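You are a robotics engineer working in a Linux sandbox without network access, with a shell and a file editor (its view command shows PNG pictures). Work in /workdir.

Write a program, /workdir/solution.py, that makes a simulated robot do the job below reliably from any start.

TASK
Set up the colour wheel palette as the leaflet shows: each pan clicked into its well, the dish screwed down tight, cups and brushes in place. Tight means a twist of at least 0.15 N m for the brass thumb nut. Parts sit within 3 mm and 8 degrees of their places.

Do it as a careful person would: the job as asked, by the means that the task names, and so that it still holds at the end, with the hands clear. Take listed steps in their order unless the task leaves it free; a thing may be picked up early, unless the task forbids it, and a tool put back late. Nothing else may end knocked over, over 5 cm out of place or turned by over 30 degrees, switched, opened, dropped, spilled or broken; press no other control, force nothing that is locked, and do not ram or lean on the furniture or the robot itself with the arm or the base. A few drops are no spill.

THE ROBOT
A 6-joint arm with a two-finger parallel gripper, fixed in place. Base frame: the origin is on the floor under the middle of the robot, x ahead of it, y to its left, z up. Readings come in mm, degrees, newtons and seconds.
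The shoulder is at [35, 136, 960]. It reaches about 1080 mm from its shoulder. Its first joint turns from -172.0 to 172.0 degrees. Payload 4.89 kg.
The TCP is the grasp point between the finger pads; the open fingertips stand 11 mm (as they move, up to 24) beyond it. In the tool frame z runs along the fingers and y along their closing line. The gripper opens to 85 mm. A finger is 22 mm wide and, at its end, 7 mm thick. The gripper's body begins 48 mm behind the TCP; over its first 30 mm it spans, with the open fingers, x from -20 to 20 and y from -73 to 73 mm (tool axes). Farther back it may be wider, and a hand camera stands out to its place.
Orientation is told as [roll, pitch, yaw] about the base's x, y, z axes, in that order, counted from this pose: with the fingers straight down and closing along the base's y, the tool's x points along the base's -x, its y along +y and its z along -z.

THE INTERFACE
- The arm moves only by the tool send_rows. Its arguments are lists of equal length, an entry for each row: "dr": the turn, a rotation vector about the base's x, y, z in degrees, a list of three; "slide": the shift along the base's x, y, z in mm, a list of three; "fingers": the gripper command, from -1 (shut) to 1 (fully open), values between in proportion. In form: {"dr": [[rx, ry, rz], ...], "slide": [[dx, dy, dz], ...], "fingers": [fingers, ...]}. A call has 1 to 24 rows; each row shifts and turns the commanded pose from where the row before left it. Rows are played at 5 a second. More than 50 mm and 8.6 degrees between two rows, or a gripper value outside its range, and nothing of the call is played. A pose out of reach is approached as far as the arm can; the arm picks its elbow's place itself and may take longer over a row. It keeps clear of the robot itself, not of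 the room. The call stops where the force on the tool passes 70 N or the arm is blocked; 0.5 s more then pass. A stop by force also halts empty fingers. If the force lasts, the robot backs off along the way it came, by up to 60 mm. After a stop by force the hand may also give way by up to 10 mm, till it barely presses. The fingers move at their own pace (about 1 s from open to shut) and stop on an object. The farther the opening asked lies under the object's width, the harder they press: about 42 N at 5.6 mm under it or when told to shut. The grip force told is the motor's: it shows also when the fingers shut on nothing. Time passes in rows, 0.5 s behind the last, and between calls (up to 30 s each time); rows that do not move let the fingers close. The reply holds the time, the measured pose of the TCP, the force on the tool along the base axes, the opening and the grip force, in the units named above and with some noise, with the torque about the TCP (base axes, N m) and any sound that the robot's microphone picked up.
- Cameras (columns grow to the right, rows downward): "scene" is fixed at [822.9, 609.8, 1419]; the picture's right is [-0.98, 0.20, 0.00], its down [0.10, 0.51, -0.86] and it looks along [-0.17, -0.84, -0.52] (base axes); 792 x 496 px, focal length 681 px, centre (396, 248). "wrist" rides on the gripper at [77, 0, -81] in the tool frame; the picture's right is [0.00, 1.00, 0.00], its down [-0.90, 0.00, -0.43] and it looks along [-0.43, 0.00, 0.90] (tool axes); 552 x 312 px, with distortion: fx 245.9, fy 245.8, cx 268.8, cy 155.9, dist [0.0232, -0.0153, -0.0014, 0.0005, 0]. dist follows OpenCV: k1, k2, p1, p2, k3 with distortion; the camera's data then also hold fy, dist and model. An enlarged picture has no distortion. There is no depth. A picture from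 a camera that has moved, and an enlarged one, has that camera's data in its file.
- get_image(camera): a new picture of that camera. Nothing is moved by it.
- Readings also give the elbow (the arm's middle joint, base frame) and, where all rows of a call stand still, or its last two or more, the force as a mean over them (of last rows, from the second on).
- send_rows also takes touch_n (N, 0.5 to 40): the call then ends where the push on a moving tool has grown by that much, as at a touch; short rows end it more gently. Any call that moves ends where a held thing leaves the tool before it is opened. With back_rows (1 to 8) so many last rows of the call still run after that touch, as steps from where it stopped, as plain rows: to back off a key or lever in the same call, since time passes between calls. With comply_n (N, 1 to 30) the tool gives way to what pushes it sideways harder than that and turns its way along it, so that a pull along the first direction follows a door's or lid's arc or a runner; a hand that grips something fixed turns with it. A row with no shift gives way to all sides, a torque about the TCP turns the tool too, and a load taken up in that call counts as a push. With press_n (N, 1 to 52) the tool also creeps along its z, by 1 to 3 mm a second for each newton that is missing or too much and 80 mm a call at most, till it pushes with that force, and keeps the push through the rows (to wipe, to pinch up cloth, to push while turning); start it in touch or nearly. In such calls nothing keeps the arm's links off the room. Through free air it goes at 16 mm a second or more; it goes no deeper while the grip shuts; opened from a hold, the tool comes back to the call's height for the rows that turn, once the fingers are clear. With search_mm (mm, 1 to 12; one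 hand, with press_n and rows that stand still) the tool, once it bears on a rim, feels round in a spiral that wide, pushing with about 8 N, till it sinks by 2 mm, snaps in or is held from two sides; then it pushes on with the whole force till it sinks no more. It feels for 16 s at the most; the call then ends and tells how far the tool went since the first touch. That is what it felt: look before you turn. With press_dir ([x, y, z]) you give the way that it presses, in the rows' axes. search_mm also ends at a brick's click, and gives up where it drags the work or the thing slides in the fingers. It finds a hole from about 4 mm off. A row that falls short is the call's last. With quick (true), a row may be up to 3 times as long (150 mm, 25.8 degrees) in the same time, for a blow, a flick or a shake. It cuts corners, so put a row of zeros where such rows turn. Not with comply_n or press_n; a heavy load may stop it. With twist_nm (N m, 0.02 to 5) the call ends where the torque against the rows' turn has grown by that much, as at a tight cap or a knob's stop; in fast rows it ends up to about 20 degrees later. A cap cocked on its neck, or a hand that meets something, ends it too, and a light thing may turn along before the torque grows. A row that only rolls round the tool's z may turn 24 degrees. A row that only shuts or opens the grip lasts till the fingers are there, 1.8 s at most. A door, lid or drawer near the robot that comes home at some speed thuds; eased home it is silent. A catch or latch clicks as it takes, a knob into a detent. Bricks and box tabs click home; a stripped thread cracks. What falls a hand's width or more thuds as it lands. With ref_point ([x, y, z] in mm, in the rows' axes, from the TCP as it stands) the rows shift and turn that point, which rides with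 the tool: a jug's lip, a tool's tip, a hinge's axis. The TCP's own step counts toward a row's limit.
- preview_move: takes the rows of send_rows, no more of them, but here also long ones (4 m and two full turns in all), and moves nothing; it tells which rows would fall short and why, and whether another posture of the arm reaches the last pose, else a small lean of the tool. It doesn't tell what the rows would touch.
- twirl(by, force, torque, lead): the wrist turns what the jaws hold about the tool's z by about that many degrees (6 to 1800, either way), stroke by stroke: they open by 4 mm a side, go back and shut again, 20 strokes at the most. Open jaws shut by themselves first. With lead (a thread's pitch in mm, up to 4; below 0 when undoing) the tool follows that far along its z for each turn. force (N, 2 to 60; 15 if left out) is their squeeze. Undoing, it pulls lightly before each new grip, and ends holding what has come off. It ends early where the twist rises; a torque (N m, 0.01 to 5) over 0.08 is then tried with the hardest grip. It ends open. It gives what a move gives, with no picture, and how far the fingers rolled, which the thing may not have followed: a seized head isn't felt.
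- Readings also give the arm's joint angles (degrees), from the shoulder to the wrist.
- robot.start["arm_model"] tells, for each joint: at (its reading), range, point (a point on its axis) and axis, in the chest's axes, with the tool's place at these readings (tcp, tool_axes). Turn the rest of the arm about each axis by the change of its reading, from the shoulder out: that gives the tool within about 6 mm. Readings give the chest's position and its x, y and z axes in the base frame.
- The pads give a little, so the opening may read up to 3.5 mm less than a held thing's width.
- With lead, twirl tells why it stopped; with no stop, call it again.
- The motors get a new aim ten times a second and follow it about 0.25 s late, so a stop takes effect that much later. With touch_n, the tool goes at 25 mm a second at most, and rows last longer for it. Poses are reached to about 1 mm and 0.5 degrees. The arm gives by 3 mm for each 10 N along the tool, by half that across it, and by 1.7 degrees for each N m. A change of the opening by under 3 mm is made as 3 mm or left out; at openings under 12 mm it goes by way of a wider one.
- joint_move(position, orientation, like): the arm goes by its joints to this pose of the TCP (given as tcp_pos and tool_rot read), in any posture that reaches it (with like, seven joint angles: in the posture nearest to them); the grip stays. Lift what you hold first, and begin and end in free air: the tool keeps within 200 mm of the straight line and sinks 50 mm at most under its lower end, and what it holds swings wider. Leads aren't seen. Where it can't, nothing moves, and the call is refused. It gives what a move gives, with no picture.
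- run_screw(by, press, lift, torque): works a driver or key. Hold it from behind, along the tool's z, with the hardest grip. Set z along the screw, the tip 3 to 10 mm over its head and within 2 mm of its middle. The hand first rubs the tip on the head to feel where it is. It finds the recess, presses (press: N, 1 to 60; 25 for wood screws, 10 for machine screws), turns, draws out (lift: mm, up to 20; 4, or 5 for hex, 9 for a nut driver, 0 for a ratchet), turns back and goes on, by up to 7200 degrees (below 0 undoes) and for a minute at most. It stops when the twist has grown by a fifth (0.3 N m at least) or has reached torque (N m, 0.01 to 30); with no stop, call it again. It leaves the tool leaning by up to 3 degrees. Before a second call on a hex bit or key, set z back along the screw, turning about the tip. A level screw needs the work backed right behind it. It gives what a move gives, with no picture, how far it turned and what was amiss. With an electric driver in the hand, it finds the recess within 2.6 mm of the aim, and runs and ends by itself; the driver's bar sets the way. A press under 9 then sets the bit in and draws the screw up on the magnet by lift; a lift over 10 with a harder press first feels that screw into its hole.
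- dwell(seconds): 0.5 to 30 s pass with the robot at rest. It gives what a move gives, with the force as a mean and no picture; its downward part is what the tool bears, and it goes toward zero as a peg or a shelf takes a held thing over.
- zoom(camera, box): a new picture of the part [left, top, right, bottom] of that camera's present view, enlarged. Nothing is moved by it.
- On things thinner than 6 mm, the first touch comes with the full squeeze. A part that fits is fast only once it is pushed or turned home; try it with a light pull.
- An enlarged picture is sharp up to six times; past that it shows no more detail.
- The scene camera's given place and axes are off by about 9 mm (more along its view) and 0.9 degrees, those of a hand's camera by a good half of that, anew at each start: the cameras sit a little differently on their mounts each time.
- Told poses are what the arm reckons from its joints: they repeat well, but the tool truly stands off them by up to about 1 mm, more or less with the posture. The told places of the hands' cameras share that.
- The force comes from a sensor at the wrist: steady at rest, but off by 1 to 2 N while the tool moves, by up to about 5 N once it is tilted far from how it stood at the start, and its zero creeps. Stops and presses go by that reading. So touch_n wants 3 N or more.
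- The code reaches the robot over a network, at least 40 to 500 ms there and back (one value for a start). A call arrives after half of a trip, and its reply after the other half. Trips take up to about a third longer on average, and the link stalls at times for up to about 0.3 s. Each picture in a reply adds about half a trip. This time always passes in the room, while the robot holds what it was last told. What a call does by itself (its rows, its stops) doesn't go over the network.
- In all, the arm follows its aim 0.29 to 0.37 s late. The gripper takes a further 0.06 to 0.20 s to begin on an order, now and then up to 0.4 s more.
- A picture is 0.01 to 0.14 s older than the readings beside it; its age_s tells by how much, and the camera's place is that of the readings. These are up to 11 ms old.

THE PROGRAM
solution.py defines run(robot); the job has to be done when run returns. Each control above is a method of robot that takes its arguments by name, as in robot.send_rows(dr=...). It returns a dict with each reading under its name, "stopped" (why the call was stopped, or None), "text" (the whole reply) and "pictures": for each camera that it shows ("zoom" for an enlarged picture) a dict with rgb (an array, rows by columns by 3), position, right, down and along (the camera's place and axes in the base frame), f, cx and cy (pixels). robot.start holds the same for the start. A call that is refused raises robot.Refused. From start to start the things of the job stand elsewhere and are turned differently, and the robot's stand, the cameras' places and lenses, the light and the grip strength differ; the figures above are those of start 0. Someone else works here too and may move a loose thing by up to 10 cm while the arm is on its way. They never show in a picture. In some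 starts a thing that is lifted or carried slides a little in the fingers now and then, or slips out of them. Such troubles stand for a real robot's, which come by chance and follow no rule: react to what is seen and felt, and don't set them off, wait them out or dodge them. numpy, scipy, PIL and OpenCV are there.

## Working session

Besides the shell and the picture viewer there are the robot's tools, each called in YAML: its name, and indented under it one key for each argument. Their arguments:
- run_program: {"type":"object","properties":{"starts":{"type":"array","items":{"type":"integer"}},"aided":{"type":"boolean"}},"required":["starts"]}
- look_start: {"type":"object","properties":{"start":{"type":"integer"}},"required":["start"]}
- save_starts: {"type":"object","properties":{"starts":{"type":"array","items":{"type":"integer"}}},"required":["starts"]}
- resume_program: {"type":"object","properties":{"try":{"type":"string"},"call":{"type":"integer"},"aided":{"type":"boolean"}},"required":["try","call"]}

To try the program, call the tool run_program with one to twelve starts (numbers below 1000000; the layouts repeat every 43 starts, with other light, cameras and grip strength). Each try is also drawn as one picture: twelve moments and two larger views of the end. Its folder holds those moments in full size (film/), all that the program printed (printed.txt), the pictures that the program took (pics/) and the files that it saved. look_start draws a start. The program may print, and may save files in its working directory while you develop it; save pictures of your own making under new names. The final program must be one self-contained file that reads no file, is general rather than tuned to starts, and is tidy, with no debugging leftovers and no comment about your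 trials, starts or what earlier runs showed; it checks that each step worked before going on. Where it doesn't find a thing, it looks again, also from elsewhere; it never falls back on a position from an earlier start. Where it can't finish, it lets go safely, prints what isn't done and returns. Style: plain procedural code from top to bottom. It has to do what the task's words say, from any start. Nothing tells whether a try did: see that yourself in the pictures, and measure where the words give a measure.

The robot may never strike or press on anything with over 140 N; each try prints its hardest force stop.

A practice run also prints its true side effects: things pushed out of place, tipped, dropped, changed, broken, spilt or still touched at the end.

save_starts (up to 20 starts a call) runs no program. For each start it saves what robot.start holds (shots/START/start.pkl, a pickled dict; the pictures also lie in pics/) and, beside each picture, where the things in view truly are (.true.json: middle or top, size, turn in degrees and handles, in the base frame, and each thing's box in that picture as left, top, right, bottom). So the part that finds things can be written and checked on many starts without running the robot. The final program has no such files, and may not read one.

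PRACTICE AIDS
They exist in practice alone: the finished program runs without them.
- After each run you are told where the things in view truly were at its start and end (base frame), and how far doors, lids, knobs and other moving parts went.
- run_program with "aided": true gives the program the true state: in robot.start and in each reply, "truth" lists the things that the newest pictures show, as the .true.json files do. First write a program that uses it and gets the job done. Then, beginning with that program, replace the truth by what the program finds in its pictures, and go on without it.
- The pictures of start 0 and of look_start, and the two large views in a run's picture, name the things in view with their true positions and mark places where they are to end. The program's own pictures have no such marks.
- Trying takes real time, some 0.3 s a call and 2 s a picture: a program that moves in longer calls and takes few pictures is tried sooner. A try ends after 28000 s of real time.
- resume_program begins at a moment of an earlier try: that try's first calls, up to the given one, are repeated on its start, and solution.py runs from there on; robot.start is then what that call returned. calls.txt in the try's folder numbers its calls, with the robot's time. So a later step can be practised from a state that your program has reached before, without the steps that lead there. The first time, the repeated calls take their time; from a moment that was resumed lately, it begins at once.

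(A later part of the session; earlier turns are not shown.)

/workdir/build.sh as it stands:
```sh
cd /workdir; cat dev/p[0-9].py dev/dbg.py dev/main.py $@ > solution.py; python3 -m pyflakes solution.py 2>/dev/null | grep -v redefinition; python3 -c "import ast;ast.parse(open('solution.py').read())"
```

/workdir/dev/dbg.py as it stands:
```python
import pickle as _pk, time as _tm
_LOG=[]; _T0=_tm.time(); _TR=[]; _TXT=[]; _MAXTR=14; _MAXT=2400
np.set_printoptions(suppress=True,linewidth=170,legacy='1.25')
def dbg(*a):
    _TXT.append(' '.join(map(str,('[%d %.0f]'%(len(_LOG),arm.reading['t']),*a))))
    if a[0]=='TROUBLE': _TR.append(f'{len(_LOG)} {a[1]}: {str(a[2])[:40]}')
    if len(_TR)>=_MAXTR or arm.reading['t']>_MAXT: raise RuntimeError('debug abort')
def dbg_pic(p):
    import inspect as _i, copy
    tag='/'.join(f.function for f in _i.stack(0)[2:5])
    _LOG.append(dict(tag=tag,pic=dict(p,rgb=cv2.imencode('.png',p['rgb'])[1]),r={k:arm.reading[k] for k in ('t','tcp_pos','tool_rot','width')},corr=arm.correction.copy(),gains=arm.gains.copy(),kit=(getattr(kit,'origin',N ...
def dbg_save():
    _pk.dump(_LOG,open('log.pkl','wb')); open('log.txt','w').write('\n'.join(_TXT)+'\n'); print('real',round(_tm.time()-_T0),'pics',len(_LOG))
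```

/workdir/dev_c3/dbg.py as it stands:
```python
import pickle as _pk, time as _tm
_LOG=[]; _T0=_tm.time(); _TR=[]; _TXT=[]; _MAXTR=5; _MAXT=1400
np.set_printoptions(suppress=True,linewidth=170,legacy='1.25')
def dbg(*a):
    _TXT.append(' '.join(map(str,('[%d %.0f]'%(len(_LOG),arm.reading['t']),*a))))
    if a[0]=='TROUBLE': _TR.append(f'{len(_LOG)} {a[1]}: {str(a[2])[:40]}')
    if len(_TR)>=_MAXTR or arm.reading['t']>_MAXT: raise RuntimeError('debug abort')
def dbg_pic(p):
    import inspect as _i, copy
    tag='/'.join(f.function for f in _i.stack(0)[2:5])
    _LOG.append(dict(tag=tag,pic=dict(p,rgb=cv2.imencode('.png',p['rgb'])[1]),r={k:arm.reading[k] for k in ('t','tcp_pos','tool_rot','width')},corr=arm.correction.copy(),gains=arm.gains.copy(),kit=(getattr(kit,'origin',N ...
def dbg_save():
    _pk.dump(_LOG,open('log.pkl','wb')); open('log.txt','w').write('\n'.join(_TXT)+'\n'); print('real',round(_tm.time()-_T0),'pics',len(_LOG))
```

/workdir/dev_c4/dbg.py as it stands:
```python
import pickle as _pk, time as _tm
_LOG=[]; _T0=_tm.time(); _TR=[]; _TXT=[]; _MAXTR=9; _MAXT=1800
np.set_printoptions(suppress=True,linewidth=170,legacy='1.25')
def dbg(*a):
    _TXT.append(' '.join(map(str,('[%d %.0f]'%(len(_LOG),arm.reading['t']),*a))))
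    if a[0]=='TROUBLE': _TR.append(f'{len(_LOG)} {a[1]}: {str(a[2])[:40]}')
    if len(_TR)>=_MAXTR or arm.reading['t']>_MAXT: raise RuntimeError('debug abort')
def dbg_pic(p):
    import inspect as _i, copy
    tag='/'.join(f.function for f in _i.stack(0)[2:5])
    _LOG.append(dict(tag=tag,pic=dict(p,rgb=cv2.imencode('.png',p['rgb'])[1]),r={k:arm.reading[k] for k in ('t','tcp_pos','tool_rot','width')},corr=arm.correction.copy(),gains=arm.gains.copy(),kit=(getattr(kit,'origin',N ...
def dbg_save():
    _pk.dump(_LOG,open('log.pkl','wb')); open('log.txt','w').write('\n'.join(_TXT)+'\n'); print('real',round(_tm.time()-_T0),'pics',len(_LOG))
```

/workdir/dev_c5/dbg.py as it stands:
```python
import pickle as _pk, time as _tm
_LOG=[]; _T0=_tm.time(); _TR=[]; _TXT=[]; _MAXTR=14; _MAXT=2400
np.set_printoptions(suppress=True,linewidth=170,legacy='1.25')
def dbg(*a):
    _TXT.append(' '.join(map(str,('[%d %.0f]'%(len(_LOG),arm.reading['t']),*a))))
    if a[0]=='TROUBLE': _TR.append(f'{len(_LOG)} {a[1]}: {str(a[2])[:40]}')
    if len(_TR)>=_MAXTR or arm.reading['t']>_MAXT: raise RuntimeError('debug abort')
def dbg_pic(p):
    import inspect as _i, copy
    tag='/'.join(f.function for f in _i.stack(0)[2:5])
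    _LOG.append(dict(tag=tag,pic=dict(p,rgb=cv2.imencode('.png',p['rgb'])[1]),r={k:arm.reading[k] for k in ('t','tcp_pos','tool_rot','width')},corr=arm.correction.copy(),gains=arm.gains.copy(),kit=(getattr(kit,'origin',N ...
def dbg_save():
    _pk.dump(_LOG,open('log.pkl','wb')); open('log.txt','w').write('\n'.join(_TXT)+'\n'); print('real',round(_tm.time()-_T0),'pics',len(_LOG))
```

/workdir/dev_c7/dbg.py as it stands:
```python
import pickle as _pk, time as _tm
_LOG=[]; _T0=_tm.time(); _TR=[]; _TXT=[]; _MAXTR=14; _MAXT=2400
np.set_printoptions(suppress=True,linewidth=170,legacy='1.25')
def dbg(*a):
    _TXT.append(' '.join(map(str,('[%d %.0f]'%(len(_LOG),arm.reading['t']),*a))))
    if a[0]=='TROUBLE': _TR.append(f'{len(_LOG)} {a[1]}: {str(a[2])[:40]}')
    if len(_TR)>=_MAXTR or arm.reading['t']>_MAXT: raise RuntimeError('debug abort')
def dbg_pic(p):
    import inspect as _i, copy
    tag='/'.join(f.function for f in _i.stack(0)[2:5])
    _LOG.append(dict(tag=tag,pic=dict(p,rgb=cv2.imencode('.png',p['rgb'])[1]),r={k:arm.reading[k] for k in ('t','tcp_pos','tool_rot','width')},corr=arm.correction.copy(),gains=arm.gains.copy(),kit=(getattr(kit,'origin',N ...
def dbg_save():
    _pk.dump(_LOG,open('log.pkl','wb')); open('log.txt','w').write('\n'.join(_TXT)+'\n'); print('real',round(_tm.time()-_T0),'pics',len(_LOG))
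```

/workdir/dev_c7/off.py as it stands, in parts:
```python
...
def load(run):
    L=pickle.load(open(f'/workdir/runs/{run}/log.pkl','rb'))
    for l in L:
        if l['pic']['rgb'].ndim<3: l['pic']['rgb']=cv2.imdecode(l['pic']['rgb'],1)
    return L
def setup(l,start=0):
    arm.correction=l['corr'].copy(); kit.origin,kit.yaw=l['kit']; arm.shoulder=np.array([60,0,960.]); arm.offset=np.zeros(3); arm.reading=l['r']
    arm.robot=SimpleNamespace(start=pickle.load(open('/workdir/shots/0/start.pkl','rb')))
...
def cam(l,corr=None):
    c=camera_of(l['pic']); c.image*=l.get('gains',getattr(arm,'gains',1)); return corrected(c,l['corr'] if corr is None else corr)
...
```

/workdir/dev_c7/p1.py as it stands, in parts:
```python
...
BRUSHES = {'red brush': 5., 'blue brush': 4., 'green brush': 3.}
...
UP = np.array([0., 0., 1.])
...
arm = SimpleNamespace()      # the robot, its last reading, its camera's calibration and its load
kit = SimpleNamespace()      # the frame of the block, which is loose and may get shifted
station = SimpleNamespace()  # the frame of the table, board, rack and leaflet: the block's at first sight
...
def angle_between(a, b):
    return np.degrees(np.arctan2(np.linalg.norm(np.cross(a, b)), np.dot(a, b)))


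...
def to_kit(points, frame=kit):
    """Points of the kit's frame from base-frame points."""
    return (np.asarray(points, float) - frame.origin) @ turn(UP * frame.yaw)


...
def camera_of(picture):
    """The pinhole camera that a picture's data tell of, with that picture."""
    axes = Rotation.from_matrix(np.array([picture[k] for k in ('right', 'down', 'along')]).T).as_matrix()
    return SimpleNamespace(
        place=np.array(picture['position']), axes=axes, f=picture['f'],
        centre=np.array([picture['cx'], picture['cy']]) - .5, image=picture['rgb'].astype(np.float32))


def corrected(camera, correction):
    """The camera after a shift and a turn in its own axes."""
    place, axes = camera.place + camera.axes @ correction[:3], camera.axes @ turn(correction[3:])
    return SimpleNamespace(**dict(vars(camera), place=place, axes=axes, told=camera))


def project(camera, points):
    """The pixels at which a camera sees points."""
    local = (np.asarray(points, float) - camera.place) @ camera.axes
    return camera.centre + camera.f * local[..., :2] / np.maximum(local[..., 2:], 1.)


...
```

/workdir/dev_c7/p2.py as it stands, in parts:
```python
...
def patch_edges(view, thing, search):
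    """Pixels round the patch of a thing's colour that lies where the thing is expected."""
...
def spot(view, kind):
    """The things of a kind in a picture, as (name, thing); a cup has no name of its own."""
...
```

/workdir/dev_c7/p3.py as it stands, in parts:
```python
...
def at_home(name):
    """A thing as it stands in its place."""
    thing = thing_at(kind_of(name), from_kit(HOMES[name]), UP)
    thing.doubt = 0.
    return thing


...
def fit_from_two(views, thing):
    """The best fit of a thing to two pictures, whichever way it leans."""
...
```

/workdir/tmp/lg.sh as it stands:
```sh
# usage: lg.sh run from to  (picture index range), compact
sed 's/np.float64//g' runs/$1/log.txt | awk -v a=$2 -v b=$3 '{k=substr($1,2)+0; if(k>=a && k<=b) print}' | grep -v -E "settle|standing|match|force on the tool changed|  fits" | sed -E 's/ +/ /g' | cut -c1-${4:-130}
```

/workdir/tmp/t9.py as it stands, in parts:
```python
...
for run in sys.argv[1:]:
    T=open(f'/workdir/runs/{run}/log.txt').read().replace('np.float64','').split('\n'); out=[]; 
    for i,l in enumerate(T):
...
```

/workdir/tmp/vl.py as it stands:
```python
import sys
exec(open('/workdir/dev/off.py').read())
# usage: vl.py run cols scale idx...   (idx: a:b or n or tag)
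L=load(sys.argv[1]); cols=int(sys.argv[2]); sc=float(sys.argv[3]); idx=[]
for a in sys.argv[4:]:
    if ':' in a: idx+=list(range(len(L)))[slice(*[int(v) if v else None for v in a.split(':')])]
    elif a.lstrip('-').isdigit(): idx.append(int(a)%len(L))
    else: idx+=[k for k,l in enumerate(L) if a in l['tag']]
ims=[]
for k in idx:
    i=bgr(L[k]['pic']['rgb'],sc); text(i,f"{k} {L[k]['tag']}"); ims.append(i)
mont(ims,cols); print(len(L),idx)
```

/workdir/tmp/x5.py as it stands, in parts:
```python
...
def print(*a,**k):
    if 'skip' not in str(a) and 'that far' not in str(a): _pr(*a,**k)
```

View /workdir/tmp/a.png

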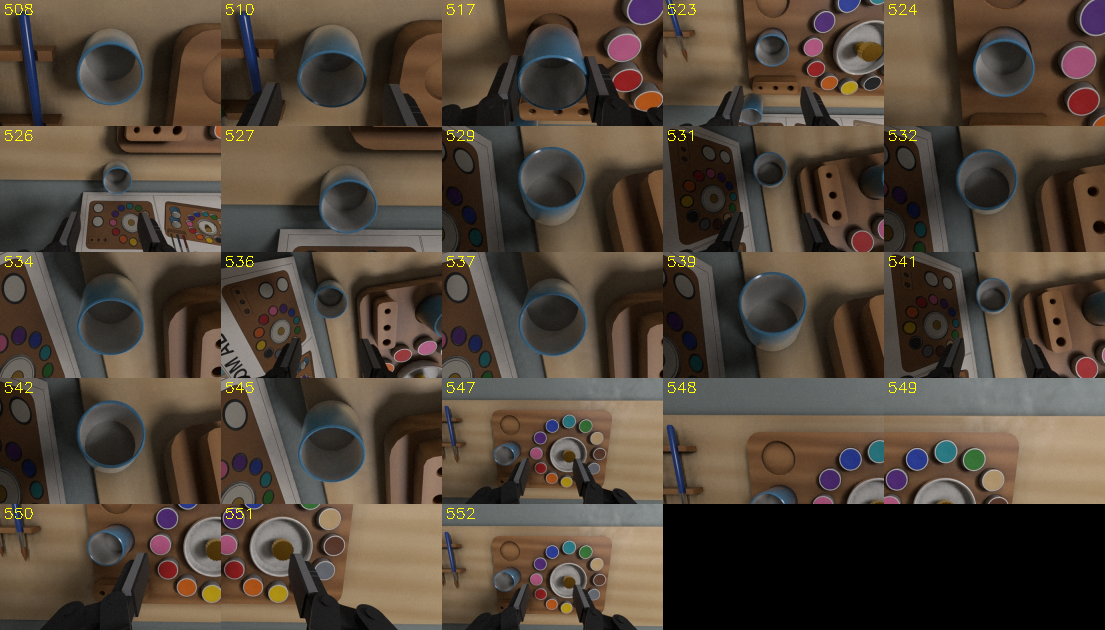

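```bash
cd /workdir && sh build.sh
```

```text
(no output)
```

run_program:
  starts: [34,36]
  aided: false

```text
start 34: the program ran to its end; ended at 1193 s after 734 calls; force stops 0; side effects: none; picture: runs/031_start34/film.png
truly, at the start (base frame, mm): palette block middle [645.0, 290.0, 774.0], turned -90.0 degrees; mixing dish middle [798.0, -71.0, 759.0], turned 98.0 degrees; water cup middle [570.0, 95.0, 771.0], turned -90.0 degrees; water cup middle [788.0, 147.0, 771.0], turned -96.0 degrees; short red brush middle [610.0, -44.0, 767.0], turned -90.0 degrees; short blue brush middle [606.0, 32.0, 766.0], turned -90.0 degrees; short green brush middle [603.0, -6.0, 764.0], turned -90.0 degrees; round yellow pan middle [555.0, 541.0, 757.0], turned 95.0 degrees; round orange pan middle [641.0, 530.0, 757.0], turned -107.0 degrees; round red pan middle [751.0, 633.0, 757.0], turned 70.0 degrees; round pink pan middle [812.0, 599.0, 754.0], turned -52.0 degrees; round purple pan middle [794.0, 421.0, 757.0], turned 149.0 degrees; round blue pan middle [506.0, 263.0, 754.0], turned 167.0 degrees; round teal pan middle [662.0, 467.0, 757.0], turned -163.0 degrees; round green pan middle [608.0, 598.0, 757.0], turned 104.0 degrees; round beige pan middle [519.0, 594.0, 757.0], turned 15.0 degrees
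truly, at the end (base frame, mm): palette block middle [646.0, 291.0, 774.0], turned -90.0 degrees; mixing dish middle [646.0, 330.0, 787.0], turned 87.0 degrees; water cup middle [641.0, 191.0, 793.0], turned -90.0 degrees; water cup middle [579.0, 191.0, 793.0], turned -96.0 degrees; short red brush middle [715.0, 223.0, 854.0], turned -112.0 degrees; short blue brush middle [714.0, 195.0, 852.0], turned 4.0 degrees; short green brush middle [716.0, 171.0, 848.0], turned -101.0 degrees; round yellow pan middle [722.0, 331.0, 780.0], turned 97.0 degrees; round orange pan middle [711.0, 293.0, 780.0], turned -58.0 degrees; round red pan middle [684.0, 265.0, 780.0], turned 134.0 degrees; round pink pan middle [646.0, 255.0, 780.0], turned -22.0 degrees; round purple pan middle [608.0, 265.0, 780.0], turned 139.0 degrees; round blue pan middle [580.0, 293.0, 780.0], turned 149.0 degrees; round teal pan middle [570.0, 331.0, 780.0], turned -144.0 degrees; round green pan middle [580.0, 369.0, 780.0], turned 105.0 degrees; round beige pan middle [608.0, 397.0, 780.0], turned -15.0 degrees
The blue brush is not in place: it has moved.
real 998 pics 321
SUMMARY done 18 71 red pan: lost; 92 pink pan: it has moved; 243 green brush: lost; 286 blue brush: it has moved x9

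start 36: the program ran to its end; ended at 1545 s after 974 calls; force stops 0; side effects: none; picture: runs/031_start36/film.png
truly, at the start (base frame, mm): palette block middle [732.0, -322.0, 774.0], turned -135.0 degrees; mixing dish middle [572.0, -650.0, 759.0], turned 87.0 degrees; water cup middle [536.0, -397.0, 771.0], turned -53.0 degrees; water cup middle [569.0, -462.0, 771.0], turned -32.0 degrees; short red brush middle [471.0, -533.0, 767.0], turned -135.0 degrees; short blue brush middle [522.0, -477.0, 766.0], turned -135.0 degrees; short green brush middle [493.0, -502.0, 764.0], turned -135.0 degrees; round yellow pan middle [960.0, -40.0, 757.0], turned -59.0 degrees; round orange pan middle [697.0, 44.0, 748.0], turned 79.0 degrees; round red pan middle [1026.0, -267.0, 754.0], turned 88.0 degrees; round pink pan middle [1088.0, -170.0, 757.0], turned -166.0 degrees; round purple pan middle [942.0, -262.0, 757.0], turned -135.0 degrees; round blue pan middle [738.0, -123.0, 755.0], turned 147.0 degrees; round teal pan middle [923.0, -346.0, 757.0], turned -9.0 degrees; round green pan middle [955.0, -131.0, 757.0], turned 38.0 degrees; round beige pan middle [848.0, 34.0, 748.0], turned -137.0 degrees
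truly, at the end (base frame, mm): palette block middle [730.0, -323.0, 774.0], turned -135.0 degrees; mixing dish middle [759.0, -294.0, 787.0], turned 78.0 degrees; water cup middle [613.0, -346.0, 793.0], turned -53.0 degrees; water cup middle [657.0, -391.0, 793.0], turned -32.0 degrees; short red brush middle [732.0, -420.0, 854.0], turned -154.0 degrees; short blue brush middle [713.0, -439.0, 851.0], turned -45.0 degrees; short green brush middle [695.0, -457.0, 848.0], turned -47.0 degrees; round yellow pan middle [812.0, -348.0, 780.0], turned -59.0 degrees; round orange pan middle [778.0, -368.0, 780.0], turned 59.0 degrees; round red pan middle [739.0, -368.0, 780.0], turned 166.0 degrees; round pink pan middle [705.0, -348.0, 780.0], turned 179.0 degrees; round purple pan middle [685.0, -314.0, 780.0], turned -150.0 degrees; round blue pan middle [685.0, -274.0, 780.0], turned 129.0 degrees; round teal pan middle [705.0, -240.0, 780.0], turned 6.0 degrees; round green pan middle [739.0, -221.0, 780.0], turned 42.0 degrees; round beige pan middle [778.0, -221.0, 780.0], turned -157.0 degrees
The blue brush is not in place: it is not to be found.
real 1247 pics 532
SUMMARY done 18 110 blue pan: it has moved; 377 blue brush: it is not to be found x2
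```

```bash
cd /workdir && grep -n "cup" runs/031_start34/log.txt | cut -c1-150 | head -20; sh tmp/lg.sh 031_start34 222 300 | head -90
```

```text
4:[31 30] note 0 cup [194. -75. 795.] 0.97 None
12:[31 30] note 1 cup [142. 143. 795.] 0.95 None
279:[190 779] inspect rear cup [195.1 -75.1 794. ] tilt 0 sup 0.97
280:[190 779] pick rear cup lean 0 tilt 0 at [195. -75. 796.] open 61.0 depth -2
289:[192 798]   lower rear cup [-0.4  0.1  0.2] False [0.5, -0.2, -0.3]
291:[194 802] inspect rear cup [100.6  -4.8 816. ] tilt 0 sup 0.96
292:[194 802] DONE rear cup 1.0
295:[197 810] inspect front cup [143.1 142.7 794. ] tilt 1 sup 0.94
296:[197 810] pick front cup lean 0 tilt 1 at [143. 143. 796.] open 61.0 depth -2
302:[199 826]   lower front cup [-0.5  0.1  0.4] False [0.0, 0.0, -0.2]
304:[201 830] inspect front cup [ 99.9 -66.6 816. ] tilt 0 sup 0.97
305:[201 830] DONE front cup 0.6
379:[277 1040] inspect rear cup [100.4  -4.6 816. ] tilt 0 sup 0.98
380:[277 1040] DONE rear cup 0.7
382:[279 1042] inspect front cup [ 99.8 -66.3 816. ] tilt 0 sup 0.98
383:[279 1042] DONE front cup 0.4
[222 882] still [ 0.4 -0.1 1.4] 0.6
[222 888] straight [-0. -0.2 -1.7] [1.2, 1.4, -1.1]
[225 896] two [0.53]
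[225 896] inspect red brush [ 66.5 68.5 874.7] tilt 1 sup 0.53
[225 896] DONE red brush 2.1
[228 904] two [0.88]
[228 904] inspect blue brush [257.8 -13. 765.2] tilt 90 sup 0.88
[228 904] pick blue brush lean 60 tilt 30 at [258. -36. 779.] open 24.0 depth 23
[229 909] still [ 0.7 0.1 -0. ] 0.87
[229 914] weight 0.6
[230 920] end [0.7] [1.75]
[230 920] end [-1.4] [0.36]
[230 920] slide [0. 0.8 1.1] 0.0 0.0
[230 929] lower blue brush [ 0.1 -0.1 -1.5] False [1.1, -4.4, -0.3]
[233 936] two [0.56]
[233 936] inspect blue brush [ 95.7 68.3 874.5] tilt 1 sup 0.56
[239 941] block [646.29 290.68 0. -90.05 -1.63 -4.52 -4.69 -0.38 -0.45 -0.66] inl 114 114
[239 941] DONE blue brush 2.4
[242 949] two [0.57]
[242 949] inspect green brush [295.9 -12.7 764.6] tilt 88 sup 0.57
[242 949] pick green brush lean 70 tilt 18 at [296. -39. 779.] open 24.0 depth 25
[243 954] still [-0.2 0.2 -0. ] 0.92
[243 959] weight 0.7
[243 963] ['heard: thud']
[243 963] STOP stopped in row 10: the held thing left the tool; the commanded pose is [640.7, 46.9, 904.2]
[243 963] LOST green brush 0.0
[243 963] TROUBLE green brush it is not in the fingers
[243 963] LOST green brush 0.0
[245 969] not there green brush
[255 978] note green brush [263. -34. 761.] 0.0 None
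[258 994] two [0.92]
[258 994] inspect green brush [261.3 -26.9 765.8] tilt 94 sup 0.92
[264 998] block [646.57 290.9 0. -90.08 -1.63 -4.52 -4.69 -0.38 -0.45 -0.66] inl 114 114
[264 998] pick green brush lean 60 tilt 34 at [266. -41. 781.] open 24.0 depth 16
[265 1002] still [ 1.1 0.2 -0.2] 0.91
[265 1007] weight 0.6
[266 1014] end [1.] [0.68]
[266 1014] end [-1.7] [0.45]
[266 1014] slide [0.1 1.1 1.4] 0.0 0.0
[266 1021] lower green brush [-0.5 0.2 -0.8] False [1.5, -3.7, 0.2]
[269 1029] two [0.47]
[269 1029] inspect green brush [119.8 69.6 874.9] tilt 0 sup 0.47
[269 1029] DONE green brush 0.4
[269 1029] travel room [10. 80.]
[275 1036] block [646.6 290.61 0. -90.1 -1.63 -4.52 -4.69 -0.38 -0.45 -0.66] inl 115 115
[277 1040] inspect rear cup [100.4 -4.6 816. ] tilt 0 sup 0.98
[277 1040] DONE rear cup 0.7
[279 1042] inspect front cup [ 99.8 -66.3 816. ] tilt 0 sup 0.98
[279 1042] DONE front cup 0.4
[282 1049] two [0.61]
[282 1049] inspect red brush [ 67.2 69.5 874.6] tilt 0 sup 0.61
[282 1049] DONE red brush 1.0
[285 1055] two [0.65]
[285 1055] inspect blue brush [ 96.4 67.7 874.8] tilt 2 sup 0.65
[285 1055] pick blue brush lean 0 tilt 2 at [ 96. 68. 867.] open 24.0 depth 8
[286 1062] still [ 0.8 -2.5 -1.3] 0.12
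[286 1062] TROUBLE blue brush it has moved
[289 1070] two [0.6]
[289 1070] inspect blue brush [ 96.1 67.9 874.8] tilt 3 sup 0.6
[289 1070] pick blue brush lean 0 tilt 2 at [ 96. 68. 867.] open 24.0 depth 8
[290 1077] still [ 0.4 -2.5 -1.2] 0.16
[290 1077] TROUBLE blue brush it has moved
[293 1085] two [0.64]
[293 1085] inspect blue brush [ 96.3 67.6 874.7] tilt 2 sup 0.64
[293 1085] pick blue brush lean 0 tilt 2 at [ 96. 68. 867.] open 24.0 depth 8
[294 1092] still [0. 0. 0.] 0.0
[294 1092] TROUBLE blue brush it has moved
[297 1100] two [0.59]
[297 1100] inspect blue brush [ 96.1 67.8 874.8] tilt 2 sup 0.59
[297 1100] pick blue brush lean 0 tilt 2 at [ 96. 68. 867.] open 24.0 depth 8
[298 1107] still [0. 0. 0.] 0.0
[298 1107] TROUBLE blue brush it has moved
```

```bash
cd /workdir && grep -n "brush" runs/031_start36/log.txt | sed 's/np.float64//g' | cut -c1-130 | head -40
```

```text
12:[41 52] note red brush [335.  -8. 761.] 0.0 None
13:[41 52] note blue brush [257.  -9. 761.] 0.0 None
14:[41 52] note green brush [296. -10. 761.] 0.0 None
312:[222 975] inspect red brush [333.7 -12.5 766.2] tilt 90 sup 0.75
313:[222 975] pick red brush lean 60 tilt 30 at [334. -35. 780.] open 24.0 depth 23
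322:[224 1000]   lower red brush [-0.3  0.4 -0.2] False [0.3, 0.7, 1.7]
324:[227 1009] inspect red brush [ 68.3  70.3 874.8] tilt 1 sup 0.54
325:[227 1009] DONE red brush 0.4
327:[230 1019] inspect blue brush [257.4 -12.7 765.5] tilt 90 sup 0.9
328:[230 1019] pick blue brush lean 60 tilt 30 at [257. -36. 780.] open 24.0 depth 23
336:[232 1046]   lower blue brush [-0.3 -0.2 -0.5] False [2.1, 0.5, 2.4]
338:[235 1054] not there blue brush
341:[255 1091] note blue brush [ 70.  94. 761.] 0.0 None
343:[257 1098] not there blue brush
345:[377 1280] TROUBLE blue brush it is not to be found
347:[380 1290] inspect green brush [294.9 -12.8 763.2] tilt 90 sup 0.84
350:[386 1296] pick green brush lean 70 tilt 20 at [295. -38. 778.] open 24.0 depth 25
358:[388 1322]   lower green brush [-0.2  0.  -0.9] False [2.7, 1.4, 2.6]
360:[391 1331] inspect green brush [120.6  69.5 875.5] tilt 0 sup 0.65
361:[391 1331] DONE green brush 0.8
363:[516 1510] TROUBLE blue brush it is not to be found
374:[529 1536] inspect red brush [ 68.3  69.1 875.1] tilt 1 sup 0.6
375:[529 1536] DONE red brush 0.9
377:[532 1542] inspect green brush [120.5  70.  875.8] tilt 0 sup 0.64
378:[532 1542] DONE green brush 0.5
```

```bash
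cd /workdir && sh tmp/lg.sh 031_start36 232 258; python3 tmp/vl.py 031_start36 3 .7 224:227 232:235; cp tmp/a.png tmp/b.png;  python3 tmp/vl.py 031_start34 3 .7 231 232 283 284 285 293
```

```text
[232 1038] end [0.4] [2.32]
[232 1038] end [-1.2] [0.33]
[232 1038] slide [0.8 0.8 0.8] 0.0 0.0
[232 1046] lower blue brush [-0.3 -0.2 -0.5] False [2.1, 0.5, 2.4]
[235 1054] two [0.1]
[235 1054] not there blue brush
[235 1054] travel room [6.9 0. ]
[245 1068] travel room [6.5 0. ]
[255 1091] note blue brush [ 70. 94. 761.] 0.0 None
[255 1091] travel room [ 4.4 80. ]
[257 1098] not there blue brush
532 [224, 225, 226, 232, 233, 234]
321 [231, 232, 283, 284, 285, 293]
```

View /workdir/tmp/b.png

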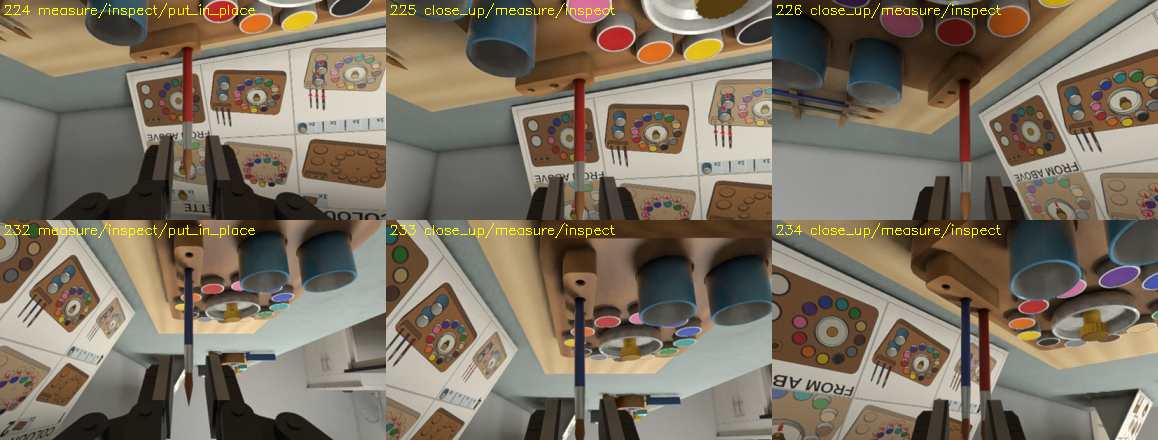

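View /workdir/tmp/a.png

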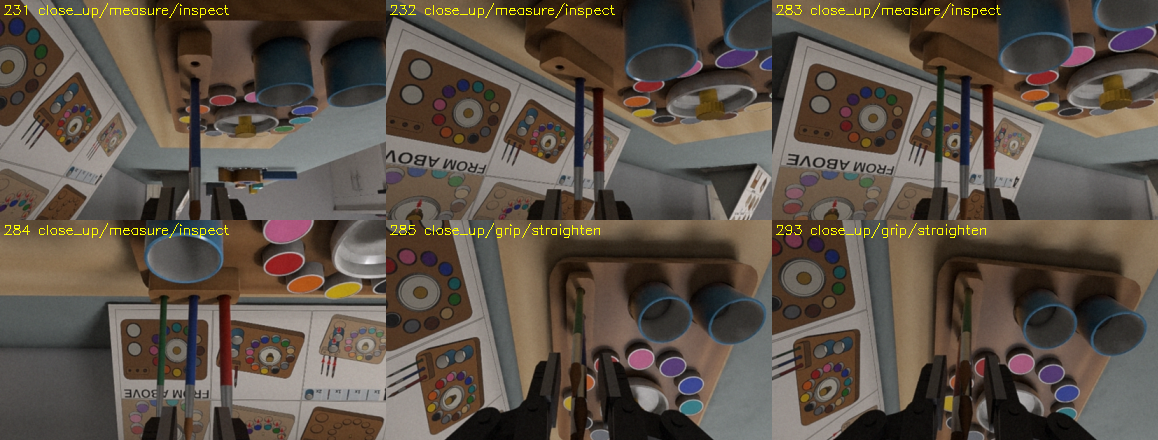

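```bash
cd /workdir && cat > tmp/h2.py <<'E'
exec(open('/workdir/dev/off.py').read())
import json,os
L=load('031_start34'); l=L[60]; setup(l); arm.gains=l['gains']; vars(station).update(l['station']); arm.load=arm.load_name=None
kit.origin,kit.yaw=station.origin.copy(),station.yaw
fs=sorted(glob.glob('/workdir/runs/029_start34/pics/*zoom.json'))
for f in fs:
    n=int(os.path.basename(f)[:3])
    if n>545: break
    p=json.load(open(f)); p['rgb']=cv2.imread(f[:-4]+'png')[:,:,::-1]
    c=camera_of(p); c.image*=arm.gains; v=corrected(c,l['corr'])
    s=spot(v,'cup')
    if s: print(n,round(v.f),[(to_kit(t.top).round().tolist(),round(t.support,2),round(angle_between(t.axis,UP))) for _,t in s])
E
python3 tmp/h2.py | head -120
```

```text
4 244 [([197.0, -74.0, 791.0], np.float64(0.92), 2), ([198.0, -74.0, 791.0], np.float64(0.92), 2)]
5 417 [([194.0, -75.0, 795.0], np.float64(0.98), 1), ([194.0, -75.0, 795.0], np.float64(0.98), 1)]
9 244 [([198.0, -74.0, 791.0], np.float64(0.92), 1), ([198.0, -74.0, 791.0], np.float64(0.91), 1), ([198.0, -74.0, 791.0], np.float64(0.91), 1)]
27 415 [([142.0, 142.0, 795.0], np.float64(0.96), 1), ([142.0, 142.0, 795.0], np.float64(0.96), 1)]
33 417 [([194.0, -74.0, 795.0], np.float64(0.72), 2)]
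35 415 [([195.0, -74.0, 794.0], np.float64(0.93), 1), ([195.0, -75.0, 794.0], np.float64(0.92), 1)]
36 244 [([196.0, -76.0, 793.0], np.float64(0.89), 2)]
47 417 [([142.0, 144.0, 793.0], np.float64(0.91), 2), ([142.0, 143.0, 793.0], np.float64(0.91), 2)]
49 415 [([142.0, 143.0, 793.0], np.float64(0.93), 2), ([142.0, 144.0, 793.0], np.float64(0.92), 2)]
50 244 [([139.0, 146.0, 788.0], np.float64(0.85), 3), ([139.0, 146.0, 788.0], np.float64(0.83), 3)]
55 415 [([194.0, -75.0, 793.0], np.float64(0.96), 3), ([194.0, -75.0, 793.0], np.float64(0.96), 3)]
56 244 [([191.0, -71.0, 787.0], np.float64(0.89), 3), ([191.0, -71.0, 787.0], np.float64(0.88), 3)]
59 417 [([143.0, 143.0, 795.0], np.float64(0.97), 1), ([143.0, 143.0, 795.0], np.float64(0.97), 1)]
61 416 [([143.0, 143.0, 795.0], np.float64(0.95), 1), ([143.0, 143.0, 795.0], np.float64(0.95), 1)]
63 244 [([145.0, 145.0, 792.0], np.float64(0.86), 2)]
169 322 [([144.0, 143.0, 794.0], np.float64(0.92), 0)]
212 417 [([195.0, -75.0, 795.0], np.float64(0.95), 1)]
216 244 [([196.0, -75.0, 794.0], np.float64(0.93), 3)]
221 244 [([198.0, -74.0, 791.0], np.float64(0.91), 2)]
222 417 [([196.0, -74.0, 795.0], np.float64(0.95), 1), ([196.0, -74.0, 795.0], np.float64(0.95), 1)]
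226 244 [([199.0, -74.0, 791.0], np.float64(0.89), 2)]
433 244 [([199.0, -73.0, 792.0], np.float64(0.91), 2), ([199.0, -74.0, 792.0], np.float64(0.91), 2)]
434 417 [([196.0, -74.0, 795.0], np.float64(0.96), 1), ([196.0, -74.0, 795.0], np.float64(0.96), 1)]
438 244 [([200.0, -73.0, 791.0], np.float64(0.89), 2), ([200.0, -73.0, 791.0], np.float64(0.89), 2)]
500 244 [([199.0, -74.0, 792.0], np.float64(0.91), 2), ([199.0, -74.0, 792.0], np.float64(0.9), 2)]
501 417 [([196.0, -74.0, 795.0], np.float64(0.96), 1), ([196.0, -74.0, 795.0], np.float64(0.96), 1)]
505 244 [([200.0, -74.0, 791.0], np.float64(0.91), 2)]
507 322 [([197.0, -74.0, 795.0], np.float64(0.95), 5)]
508 642 [([197.0, -74.0, 795.0], np.float64(0.99), 2)]
510 527 [([197.0, -75.0, 795.0], np.float64(0.99), 1)]
517 438 [([103.0, -4.0, 837.0], np.float64(0.84), 1)]
523 322 [([104.0, -4.0, 816.0], np.float64(0.95), 4), ([103.0, -14.0, 832.0], np.float64(0.55), 27)]
524 583 [([104.0, -4.0, 816.0], np.float64(0.99), 2), ([103.0, -15.0, 833.0], np.float64(0.6), 27), ([104.0, -17.0, 836.0], np.float64(0.54), 32)]
526 322 [([145.0, 144.0, 794.0], np.float64(0.96), 5)]
527 643 [([145.0, 143.0, 794.0], np.float64(0.99), 2), ([148.0, 122.0, 829.0], np.float64(0.59), 33)]
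529 643 [([144.0, 144.0, 794.0], np.float64(0.98), 1)]
531 322 [([144.0, 144.0, 794.0], np.float64(0.94), 5), ([138.0, 146.0, 811.0], np.float64(0.51), 20)]
532 580 [([144.0, 144.0, 794.0], np.float64(0.99), 2)]
534 640 [([145.0, 144.0, 794.0], np.float64(0.99), 1), ([145.0, 144.0, 794.0], np.float64(0.99), 1), ([148.0, 144.0, 796.0], np.float64(0.55), 7)]
536 322 [([144.0, 144.0, 792.0], np.float64(0.91), 2), ([144.0, 144.0, 792.0], np.float64(0.91), 2)]
537 646 [([145.0, 144.0, 794.0], np.float64(0.98), 1), ([145.0, 144.0, 794.0], np.float64(0.98), 1), ([158.0, 144.0, 816.0], np.float64(0.52), 27)]
539 646 [([144.0, 144.0, 794.0], np.float64(0.98), 1)]
541 322 [([144.0, 144.0, 794.0], np.float64(0.95), 6), ([144.0, 144.0, 794.0], np.float64(0.95), 6)]
542 641 [([144.0, 144.0, 794.0], np.float64(0.99), 2), ([139.0, 147.0, 807.0], np.float64(0.6), 19)]
545 643 [([145.0, 144.0, 793.0], np.float64(0.99), 1), ([145.0, 144.0, 793.0], np.float64(0.99), 1), ([149.0, 143.0, 796.0], np.float64(0.56), 8)]
```

```bash
cd /workdir && cat > tmp/h3.py <<'E'
exec(open('/workdir/dev/off.py').read())
L=load('031_start36')
for k in (233,234,229):
    l=L[k]; setup(l); v=cam(l); print(k,l['tag'],l['gains'])
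    t=at_home('blue brush') if k!=229 else l['things']['blue brush']
    for d in (10,30,50,65):
        p=project(v,t.top-d*t.axis); u,w=np.round(p).astype(int)
        print(d,[tuple(v.image[w-2:w+3,u+du].mean(0).round().astype(int)) for du in range(-9,10,3)])
E
python3 tmp/h3.py
```

```text
233 close_up/measure/inspect [1.001 1.    1.021]
10 [(np.int64(164), np.int64(169), np.int64(163)), (np.int64(59), np.int64(56), np.int64(62)), (np.int64(30), np.int64(36), np.int64(55)), (np.int64(31), np.int64(40), np.int64(60)), (np.int64(30), np.int64(39), np.int64(62)), (np.int64(36), np.int64(40), np.int64(59)), (np.int64(170), np.int64(172), np.int64(168))]
30 [(np.int64(163), np.int64(147), np.int64(136)), (np.int64(64), np.int64(55), np.int64(60)), (np.int64(31), np.int64(36), np.int64(53)), (np.int64(33), np.int64(37), np.int64(57)), (np.int64(32), np.int64(38), np.int64(60)), (np.int64(49), np.int64(45), np.int64(60)), (np.int64(71), np.int64(64), np.int64(62))]
50 [(np.int64(196), np.int64(142), np.int64(116)), (np.int64(81), np.int64(62), np.int64(60)), (np.int64(31), np.int64(36), np.int64(51)), (np.int64(30), np.int64(34), np.int64(51)), (np.int64(30), np.int64(34), np.int64(53)), (np.int64(70), np.int64(44), np.int64(46)), (np.int64(214), np.int64(120), np.int64(68))]
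65 [(np.int64(114), np.int64(85), np.int64(61)), (np.int64(82), np.int64(70), np.int64(65)), (np.int64(33), np.int64(34), np.int64(47)), (np.int64(29), np.int64(31), np.int64(48)), (np.int64(29), np.int64(29), np.int64(47)), (np.int64(66), np.int64(47), np.int64(47)), (np.int64(98), np.int64(70), np.int64(51))]
234 close_up/measure/inspect [1.001 1.    1.021]
10 [(np.int64(151), np.int64(142), np.int64(135)), (np.int64(78), np.int64(78), np.int64(83)), (np.int64(27), np.int64(36), np.int64(57)), (np.int64(26), np.int64(36), np.int64(60)), (np.int64(25), np.int64(38), np.int64(67)), (np.int64(51), np.int64(51), np.int64(79)), (np.int64(178), np.int64(138), np.int64(107))]
30 [(np.int64(200), np.int64(194), np.int64(185)), (np.int64(88), np.int64(87), np.int64(90)), (np.int64(30), np.int64(36), np.int64(56)), (np.int64(31), np.int64(39), np.int64(61)), (np.int64(29), np.int64(38), np.int64(66)), (np.int64(65), np.int64(58), np.int64(82)), (np.int64(159), np.int64(132), np.int64(109))]
50 [(np.int64(171), np.int64(166), np.int64(158)), (np.int64(93), np.int64(91), np.int64(92)), (np.int64(35), np.int64(38), np.int64(52)), (np.int64(30), np.int64(34), np.int64(52)), (np.int64(28), np.int64(34), np.int64(59)), (np.int64(61), np.int64(64), np.int64(84)), (np.int64(123), np.int64(130), np.int64(126))]
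65 [(np.int64(177), np.int64(154), np.int64(115)), (np.int64(99), np.int64(86), np.int64(73)), (np.int64(27), np.int64(29), np.int64(43)), (np.int64(26), np.int64(28), np.int64(43)), (np.int64(28), np.int64(29), np.int64(49)), (np.int64(81), np.int64(69), np.int64(71)), (np.int64(148), np.int64(117), np.int64(84))]
229 close_up/measure/inspect [1.001 1.    1.021]
10 [(np.int64(40), np.int64(51), np.int64(87)), (np.int64(40), np.int64(49), np.int64(80)), (np.int64(46), np.int64(53), np.int64(81)), (np.int64(42), np.int64(49), np.int64(76)), (np.int64(43), np.int64(46), np.int64(68)), (np.int64(44), np.int64(44), np.int64(60)), (np.int64(39), np.int64(36), np.int64(49))]
30 [(np.int64(42), np.int64(57), np.int64(98)), (np.int64(43), np.int64(56), np.int64(96)), (np.int64(46), np.int64(58), np.int64(96)), (np.int64(51), np.int64(59), np.int64(90)), (np.int64(55), np.int64(59), np.int64(82)), (np.int64(62), np.int64(65), np.int64(84)), (np.int64(70), np.int64(71), np.int64(85))]
50 [(np.int64(46), np.int64(59), np.int64(97)), (np.int64(45), np.int64(56), np.int64(94)), (np.int64(49), np.int64(59), np.int64(95)), (np.int64(57), np.int64(64), np.int64(93)), (np.int64(64), np.int64(69), np.int64(92)), (np.int64(72), np.int64(74), np.int64(95)), (np.int64(82), np.int64(81), np.int64(94))]
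65 [(np.int64(47), np.int64(63), np.int64(107)), (np.int64(37), np.int64(52), np.int64(94)), (np.int64(31), np.int64(45), np.int64(85)), (np.int64(28), np.int64(42), np.int64(81)), (np.int64(28), np.int64(41), np.int64(77)), (np.int64(34), np.int64(45), np.int64(78)), (np.int64(50), np.int64(57), np.int64(85))]
```

```bash
cd /workdir && ls runs/*/log.pkl | awk -F/ '{print substr($2,1,3)}' | sort | uniq -c | tr '\n' ' '; echo; cat runs/02[5-8]_*/log.txt runs/031*/log.txt | sed 's/np.float64//g' | grep -E "DONE (red|blue|green) brush" | awk '{print $NF}' | sort -n | awk '{a[NR]=$1} END{print NR, a[int(NR*.25)],a[int(NR*.5)],a[int(NR*.75)],a[int(NR*.9)],a[NR]}'; grep -c straight runs/02[5-8]_*/log.txt | grep -v ":0"; grep -h -B4 -A3 "straight" runs/02[5-8]_*/log.txt | sed 's/np.float64//g' | grep -E "inspect|straight|still" | cut -c1-110 | head -40; nproc
```

```text
      1 006       1 007       3 008       1 009       1 010      10 011       1 012       1 013       2 014       4 015       6 016       1 017       1 018       4 019       6 020       8 021       3 022       3 023       3 024       9 025       4 026       4 027       9 028       2 031 
117 0.4 0.7 0.9 1.3 2.5
runs/025_start0/log.txt:3
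runs/025_start13/log.txt:1
runs/025_start17/log.txt:5
runs/025_start5/log.txt:2
runs/025_start6/log.txt:1
runs/025_start8/log.txt:2
runs/028_start18/log.txt:2
runs/028_start20/log.txt:1
runs/028_start21/log.txt:3
runs/028_start24/log.txt:1
runs/028_start28/log.txt:1
[238 1001]   still [-0.4  0.5  0.4] 0.53
[238 1008]   straight [-0.   0.3 -1.1] [2.3, 2.4, 0.5]
[241 1016] inspect green brush [117.2  71.  876.2] tilt 2 sup 0.59
[242 1019]   still [ 0.2 -0.   0.4] 0.55
[242 1026]   straight [ 0.1  0.1 -0.6] [0.1, 1.2, 0.1]
[245 1033] inspect green brush [120.3  72.8 875.8] tilt 2 sup 0.58
[246 1036]   still [ 0.2 -0.   0.6] 0.49
[246 1041]   straight [-0.  -0.2 -1.3] [0.3, 0.8, 0.1]
[249 1049] inspect green brush [120.3  69.9 875.9] tilt 1 sup 0.45
[281 1070] inspect red brush [ 67.3  67.4 875. ] tilt 3 sup 0.57
[282 1074]   still [ 0.5 -0.9  1.5] 0.47
[282 1080]   straight [-0.3 -0.1 -1.5] [1.4, -1.0, -1.6]
[285 1088] inspect red brush [ 68.1  70.4 874.9] tilt 1 sup 0.5
[222 964]   still [ 0.6 -0.   1.5] 0.56
[222 971]   straight [-0.1 -0.3 -1.9] [2.4, 0.9, 0.6]
[225 979] inspect blue brush [ 93.5  70.8 874.8] tilt 0 sup 0.67
[240 1032]   still [0.5 0.  1.3] 0.57
[240 1040]   straight [ 0.2 -0.1 -1.5] [3.0, 1.4, 0.4]
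[243 1048] inspect green brush [118.3  72.5 875.3] tilt 1 sup 0.55
[244 1052]   still [ 0.6 -0.1  1.1] 0.64
[244 1060]   straight [-0.2  0.1 -1.5] [1.7, 0.2, -0.6]
[247 1069] inspect green brush [122.8  71.5 875. ] tilt 2 sup 0.54
[248 1072]   still [ 0.5 -0.1  1.5] 0.49
[248 1079]   straight [ 0.3  0.2 -2. ] [0.3, -0.1, -1.3]
[251 1087] inspect green brush [123.5  71.  875.2] tilt 2 sup 0.58
[252 1091]   still [ 0.4 -0.2  1.3] 0.72
[252 1099]   straight [ 0.1  0.2 -1.9] [-0.3, 1.4, -2.0]
[255 1108] inspect green brush [119.5  70.5 875.2] tilt 0 sup 0.64
[231 978]   still [0.6 0.4 1.5] 0.62
[231 986]   straight [ 0.1  0.  -1.8] [2.2, 3.4, 0.2]
[234 995] inspect red brush [ 67.6  70.6 874.8] tilt 1 sup 0.54
[249 1050]   still [0.5 0.1 1.9] 0.4
[249 1058]   straight [-0.3  0.  -2.7] [0.4, 2.3, 0.3]
[217 982]   still [0.2 0.3 1.2] 0.47
[217 990]   straight [-0.  -0.1 -1.5] [-2.4, 6.8, 0.5]
[220 998] inspect blue brush [ 94.8  69.5 875.1] tilt 2 sup 0.47
[260 1215] inspect green brush [117.1  71.4 875.4] tilt 2 sup 0.7
[261 1219]   still [0.3 0.2 1.3] 0.53
[261 1226]   straight [-0.  -0.  -1.2] [0.9, -0.1, -0.5]
[264 1237] inspect green brush [116.1  71.3 875.4] tilt 2 sup 0.59
2
```

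```bash
cd /workdir && cat > tmp/h4.py <<'E'
exec(open('/workdir/dev/off.py').read())
import re,os
cases=[]
for d in sorted(glob.glob('/workdir/runs/02[0158]_*/log.pkl')+glob.glob('/workdir/runs/031*/log.pkl')):
    run=d.split('/')[-2]; L=pickle.load(open(d,'rb'))
    for line in open(d[:-3]+'txt'):
        m=re.match(r'\[(\d+) \d+\] (inspect|not there) (\w+ brush)',line)
        if not m: continue
        k=int(m[1]); ls=L[k-2:k]
        if not all(l['tag'].startswith('close_up/measure') for l in ls) or m[3] not in ls[0]['things']: continue
        cases.append(dict(run=run,k=k,name=m[3],kind=m[2],ls=ls))
pickle.dump(cases,open('/workdir/tmp/brush.pkl','wb')); print(len(cases))
E
python3 tmp/h4.py
cat > tmp/h5.py <<'E'
exec(open('/workdir/dev/off.py').read())
import collections
def dbg(*a): pass
if len(sys.argv)>2: exec(open(sys.argv[2]).read())
cases=pickle.load(open('/workdir/tmp/brush.pkl','rb')); out=[]
for c in cases:
    for l in c['ls']: l['pic']['rgb']=cv2.imdecode(l['pic']['rgb'],1)
    l=c['ls'][0]; setup(l); vars(station).update(l['station']); vs=[cam(l) for l in c['ls']]
    t=l['things'][c['name']]
    f=fit_from_two(vs,t)
    out.append((c['run'],c['k'],c['name'],c['kind'],t.axis[2]>.9,f.support,to_kit(f.top),f.axis,[len(patch_edges(v,t,8.)) for v in vs]))
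pickle.dump(out,open(f'/workdir/tmp/br_{sys.argv[1]}.pkl','wb'))
for n in BRUSHES:
    for up in (True,False):
        s=np.array([o[5] for o in out if o[2]==n and o[4]==up]); print(n,up,len(s),np.sort(s)[:6].round(2),np.median(s).round(2))
print([(o[0],o[1],o[2],o[3],round(float(o[5]),2),o[8]) for o in out if o[5]<.36 or o[3]!='inspect'])
E
time python3 tmp/h5.py base
```

```text
402
red brush True 75 [0.48 0.49 0.5  0.5  0.5  0.5 ] 0.57
red brush False 48 [0.55 0.6  0.61 0.65 0.7  0.7 ] 0.77
blue brush True 93 [0.1  0.26 0.39 0.39 0.41 0.42] 0.59
blue brush False 53 [0.23 0.25 0.29 0.31 0.35 0.38] 0.84
green brush True 83 [0.4  0.4  0.4  0.41 0.43 0.44] 0.61
green brush False 50 [0.   0.   0.   0.   0.   0.19] 0.81
[('020_start1', 170, 'blue brush', 'inspect', 0.23, [124, 109]), ('020_start5', 165, 'green brush', 'inspect', 0.0, [122, 124]), ('020_start5', 170, 'green brush', 'inspect', 0.22, [89, 114]), ('020_start5', 191, 'green brush', 'inspect', 0.23, [121, 122]), ('020_start7', 151, 'blue brush', 'inspect', 0.29, [118, 116]), ('020_start7', 217, 'green brush', 'inspect', 0.0, [151, 102]), ('021_start1', 271, 'green brush', 'inspect', 0.0, [123, 124]), ('025_start0', 218, 'blue brush', 'inspect', 0.25, [119, 116]), ('025_start11', 209, 'blue brush', 'inspect', 0.31, [119, 116]), ('025_start11', 220, 'green brush', 'inspect', 0.19, [123, 123]), ('025_start5', 257, 'green brush', 'inspect', 0.0, [122, 124]), ('028_start18', 228, 'blue brush', 'inspect', 0.26, [128, 130]), ('028_start26', 204, 'blue brush', 'inspect', 0.35, [115, 116]), ('028_start29', 216, 'green brush', 'inspect', 0.0, [123, 124]), ('031_start36', 235, 'blue brush', 'not there', 0.1, [123, 119])]
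real	1m0.080s
user	0m59.618s
sys	0m1.165s
```

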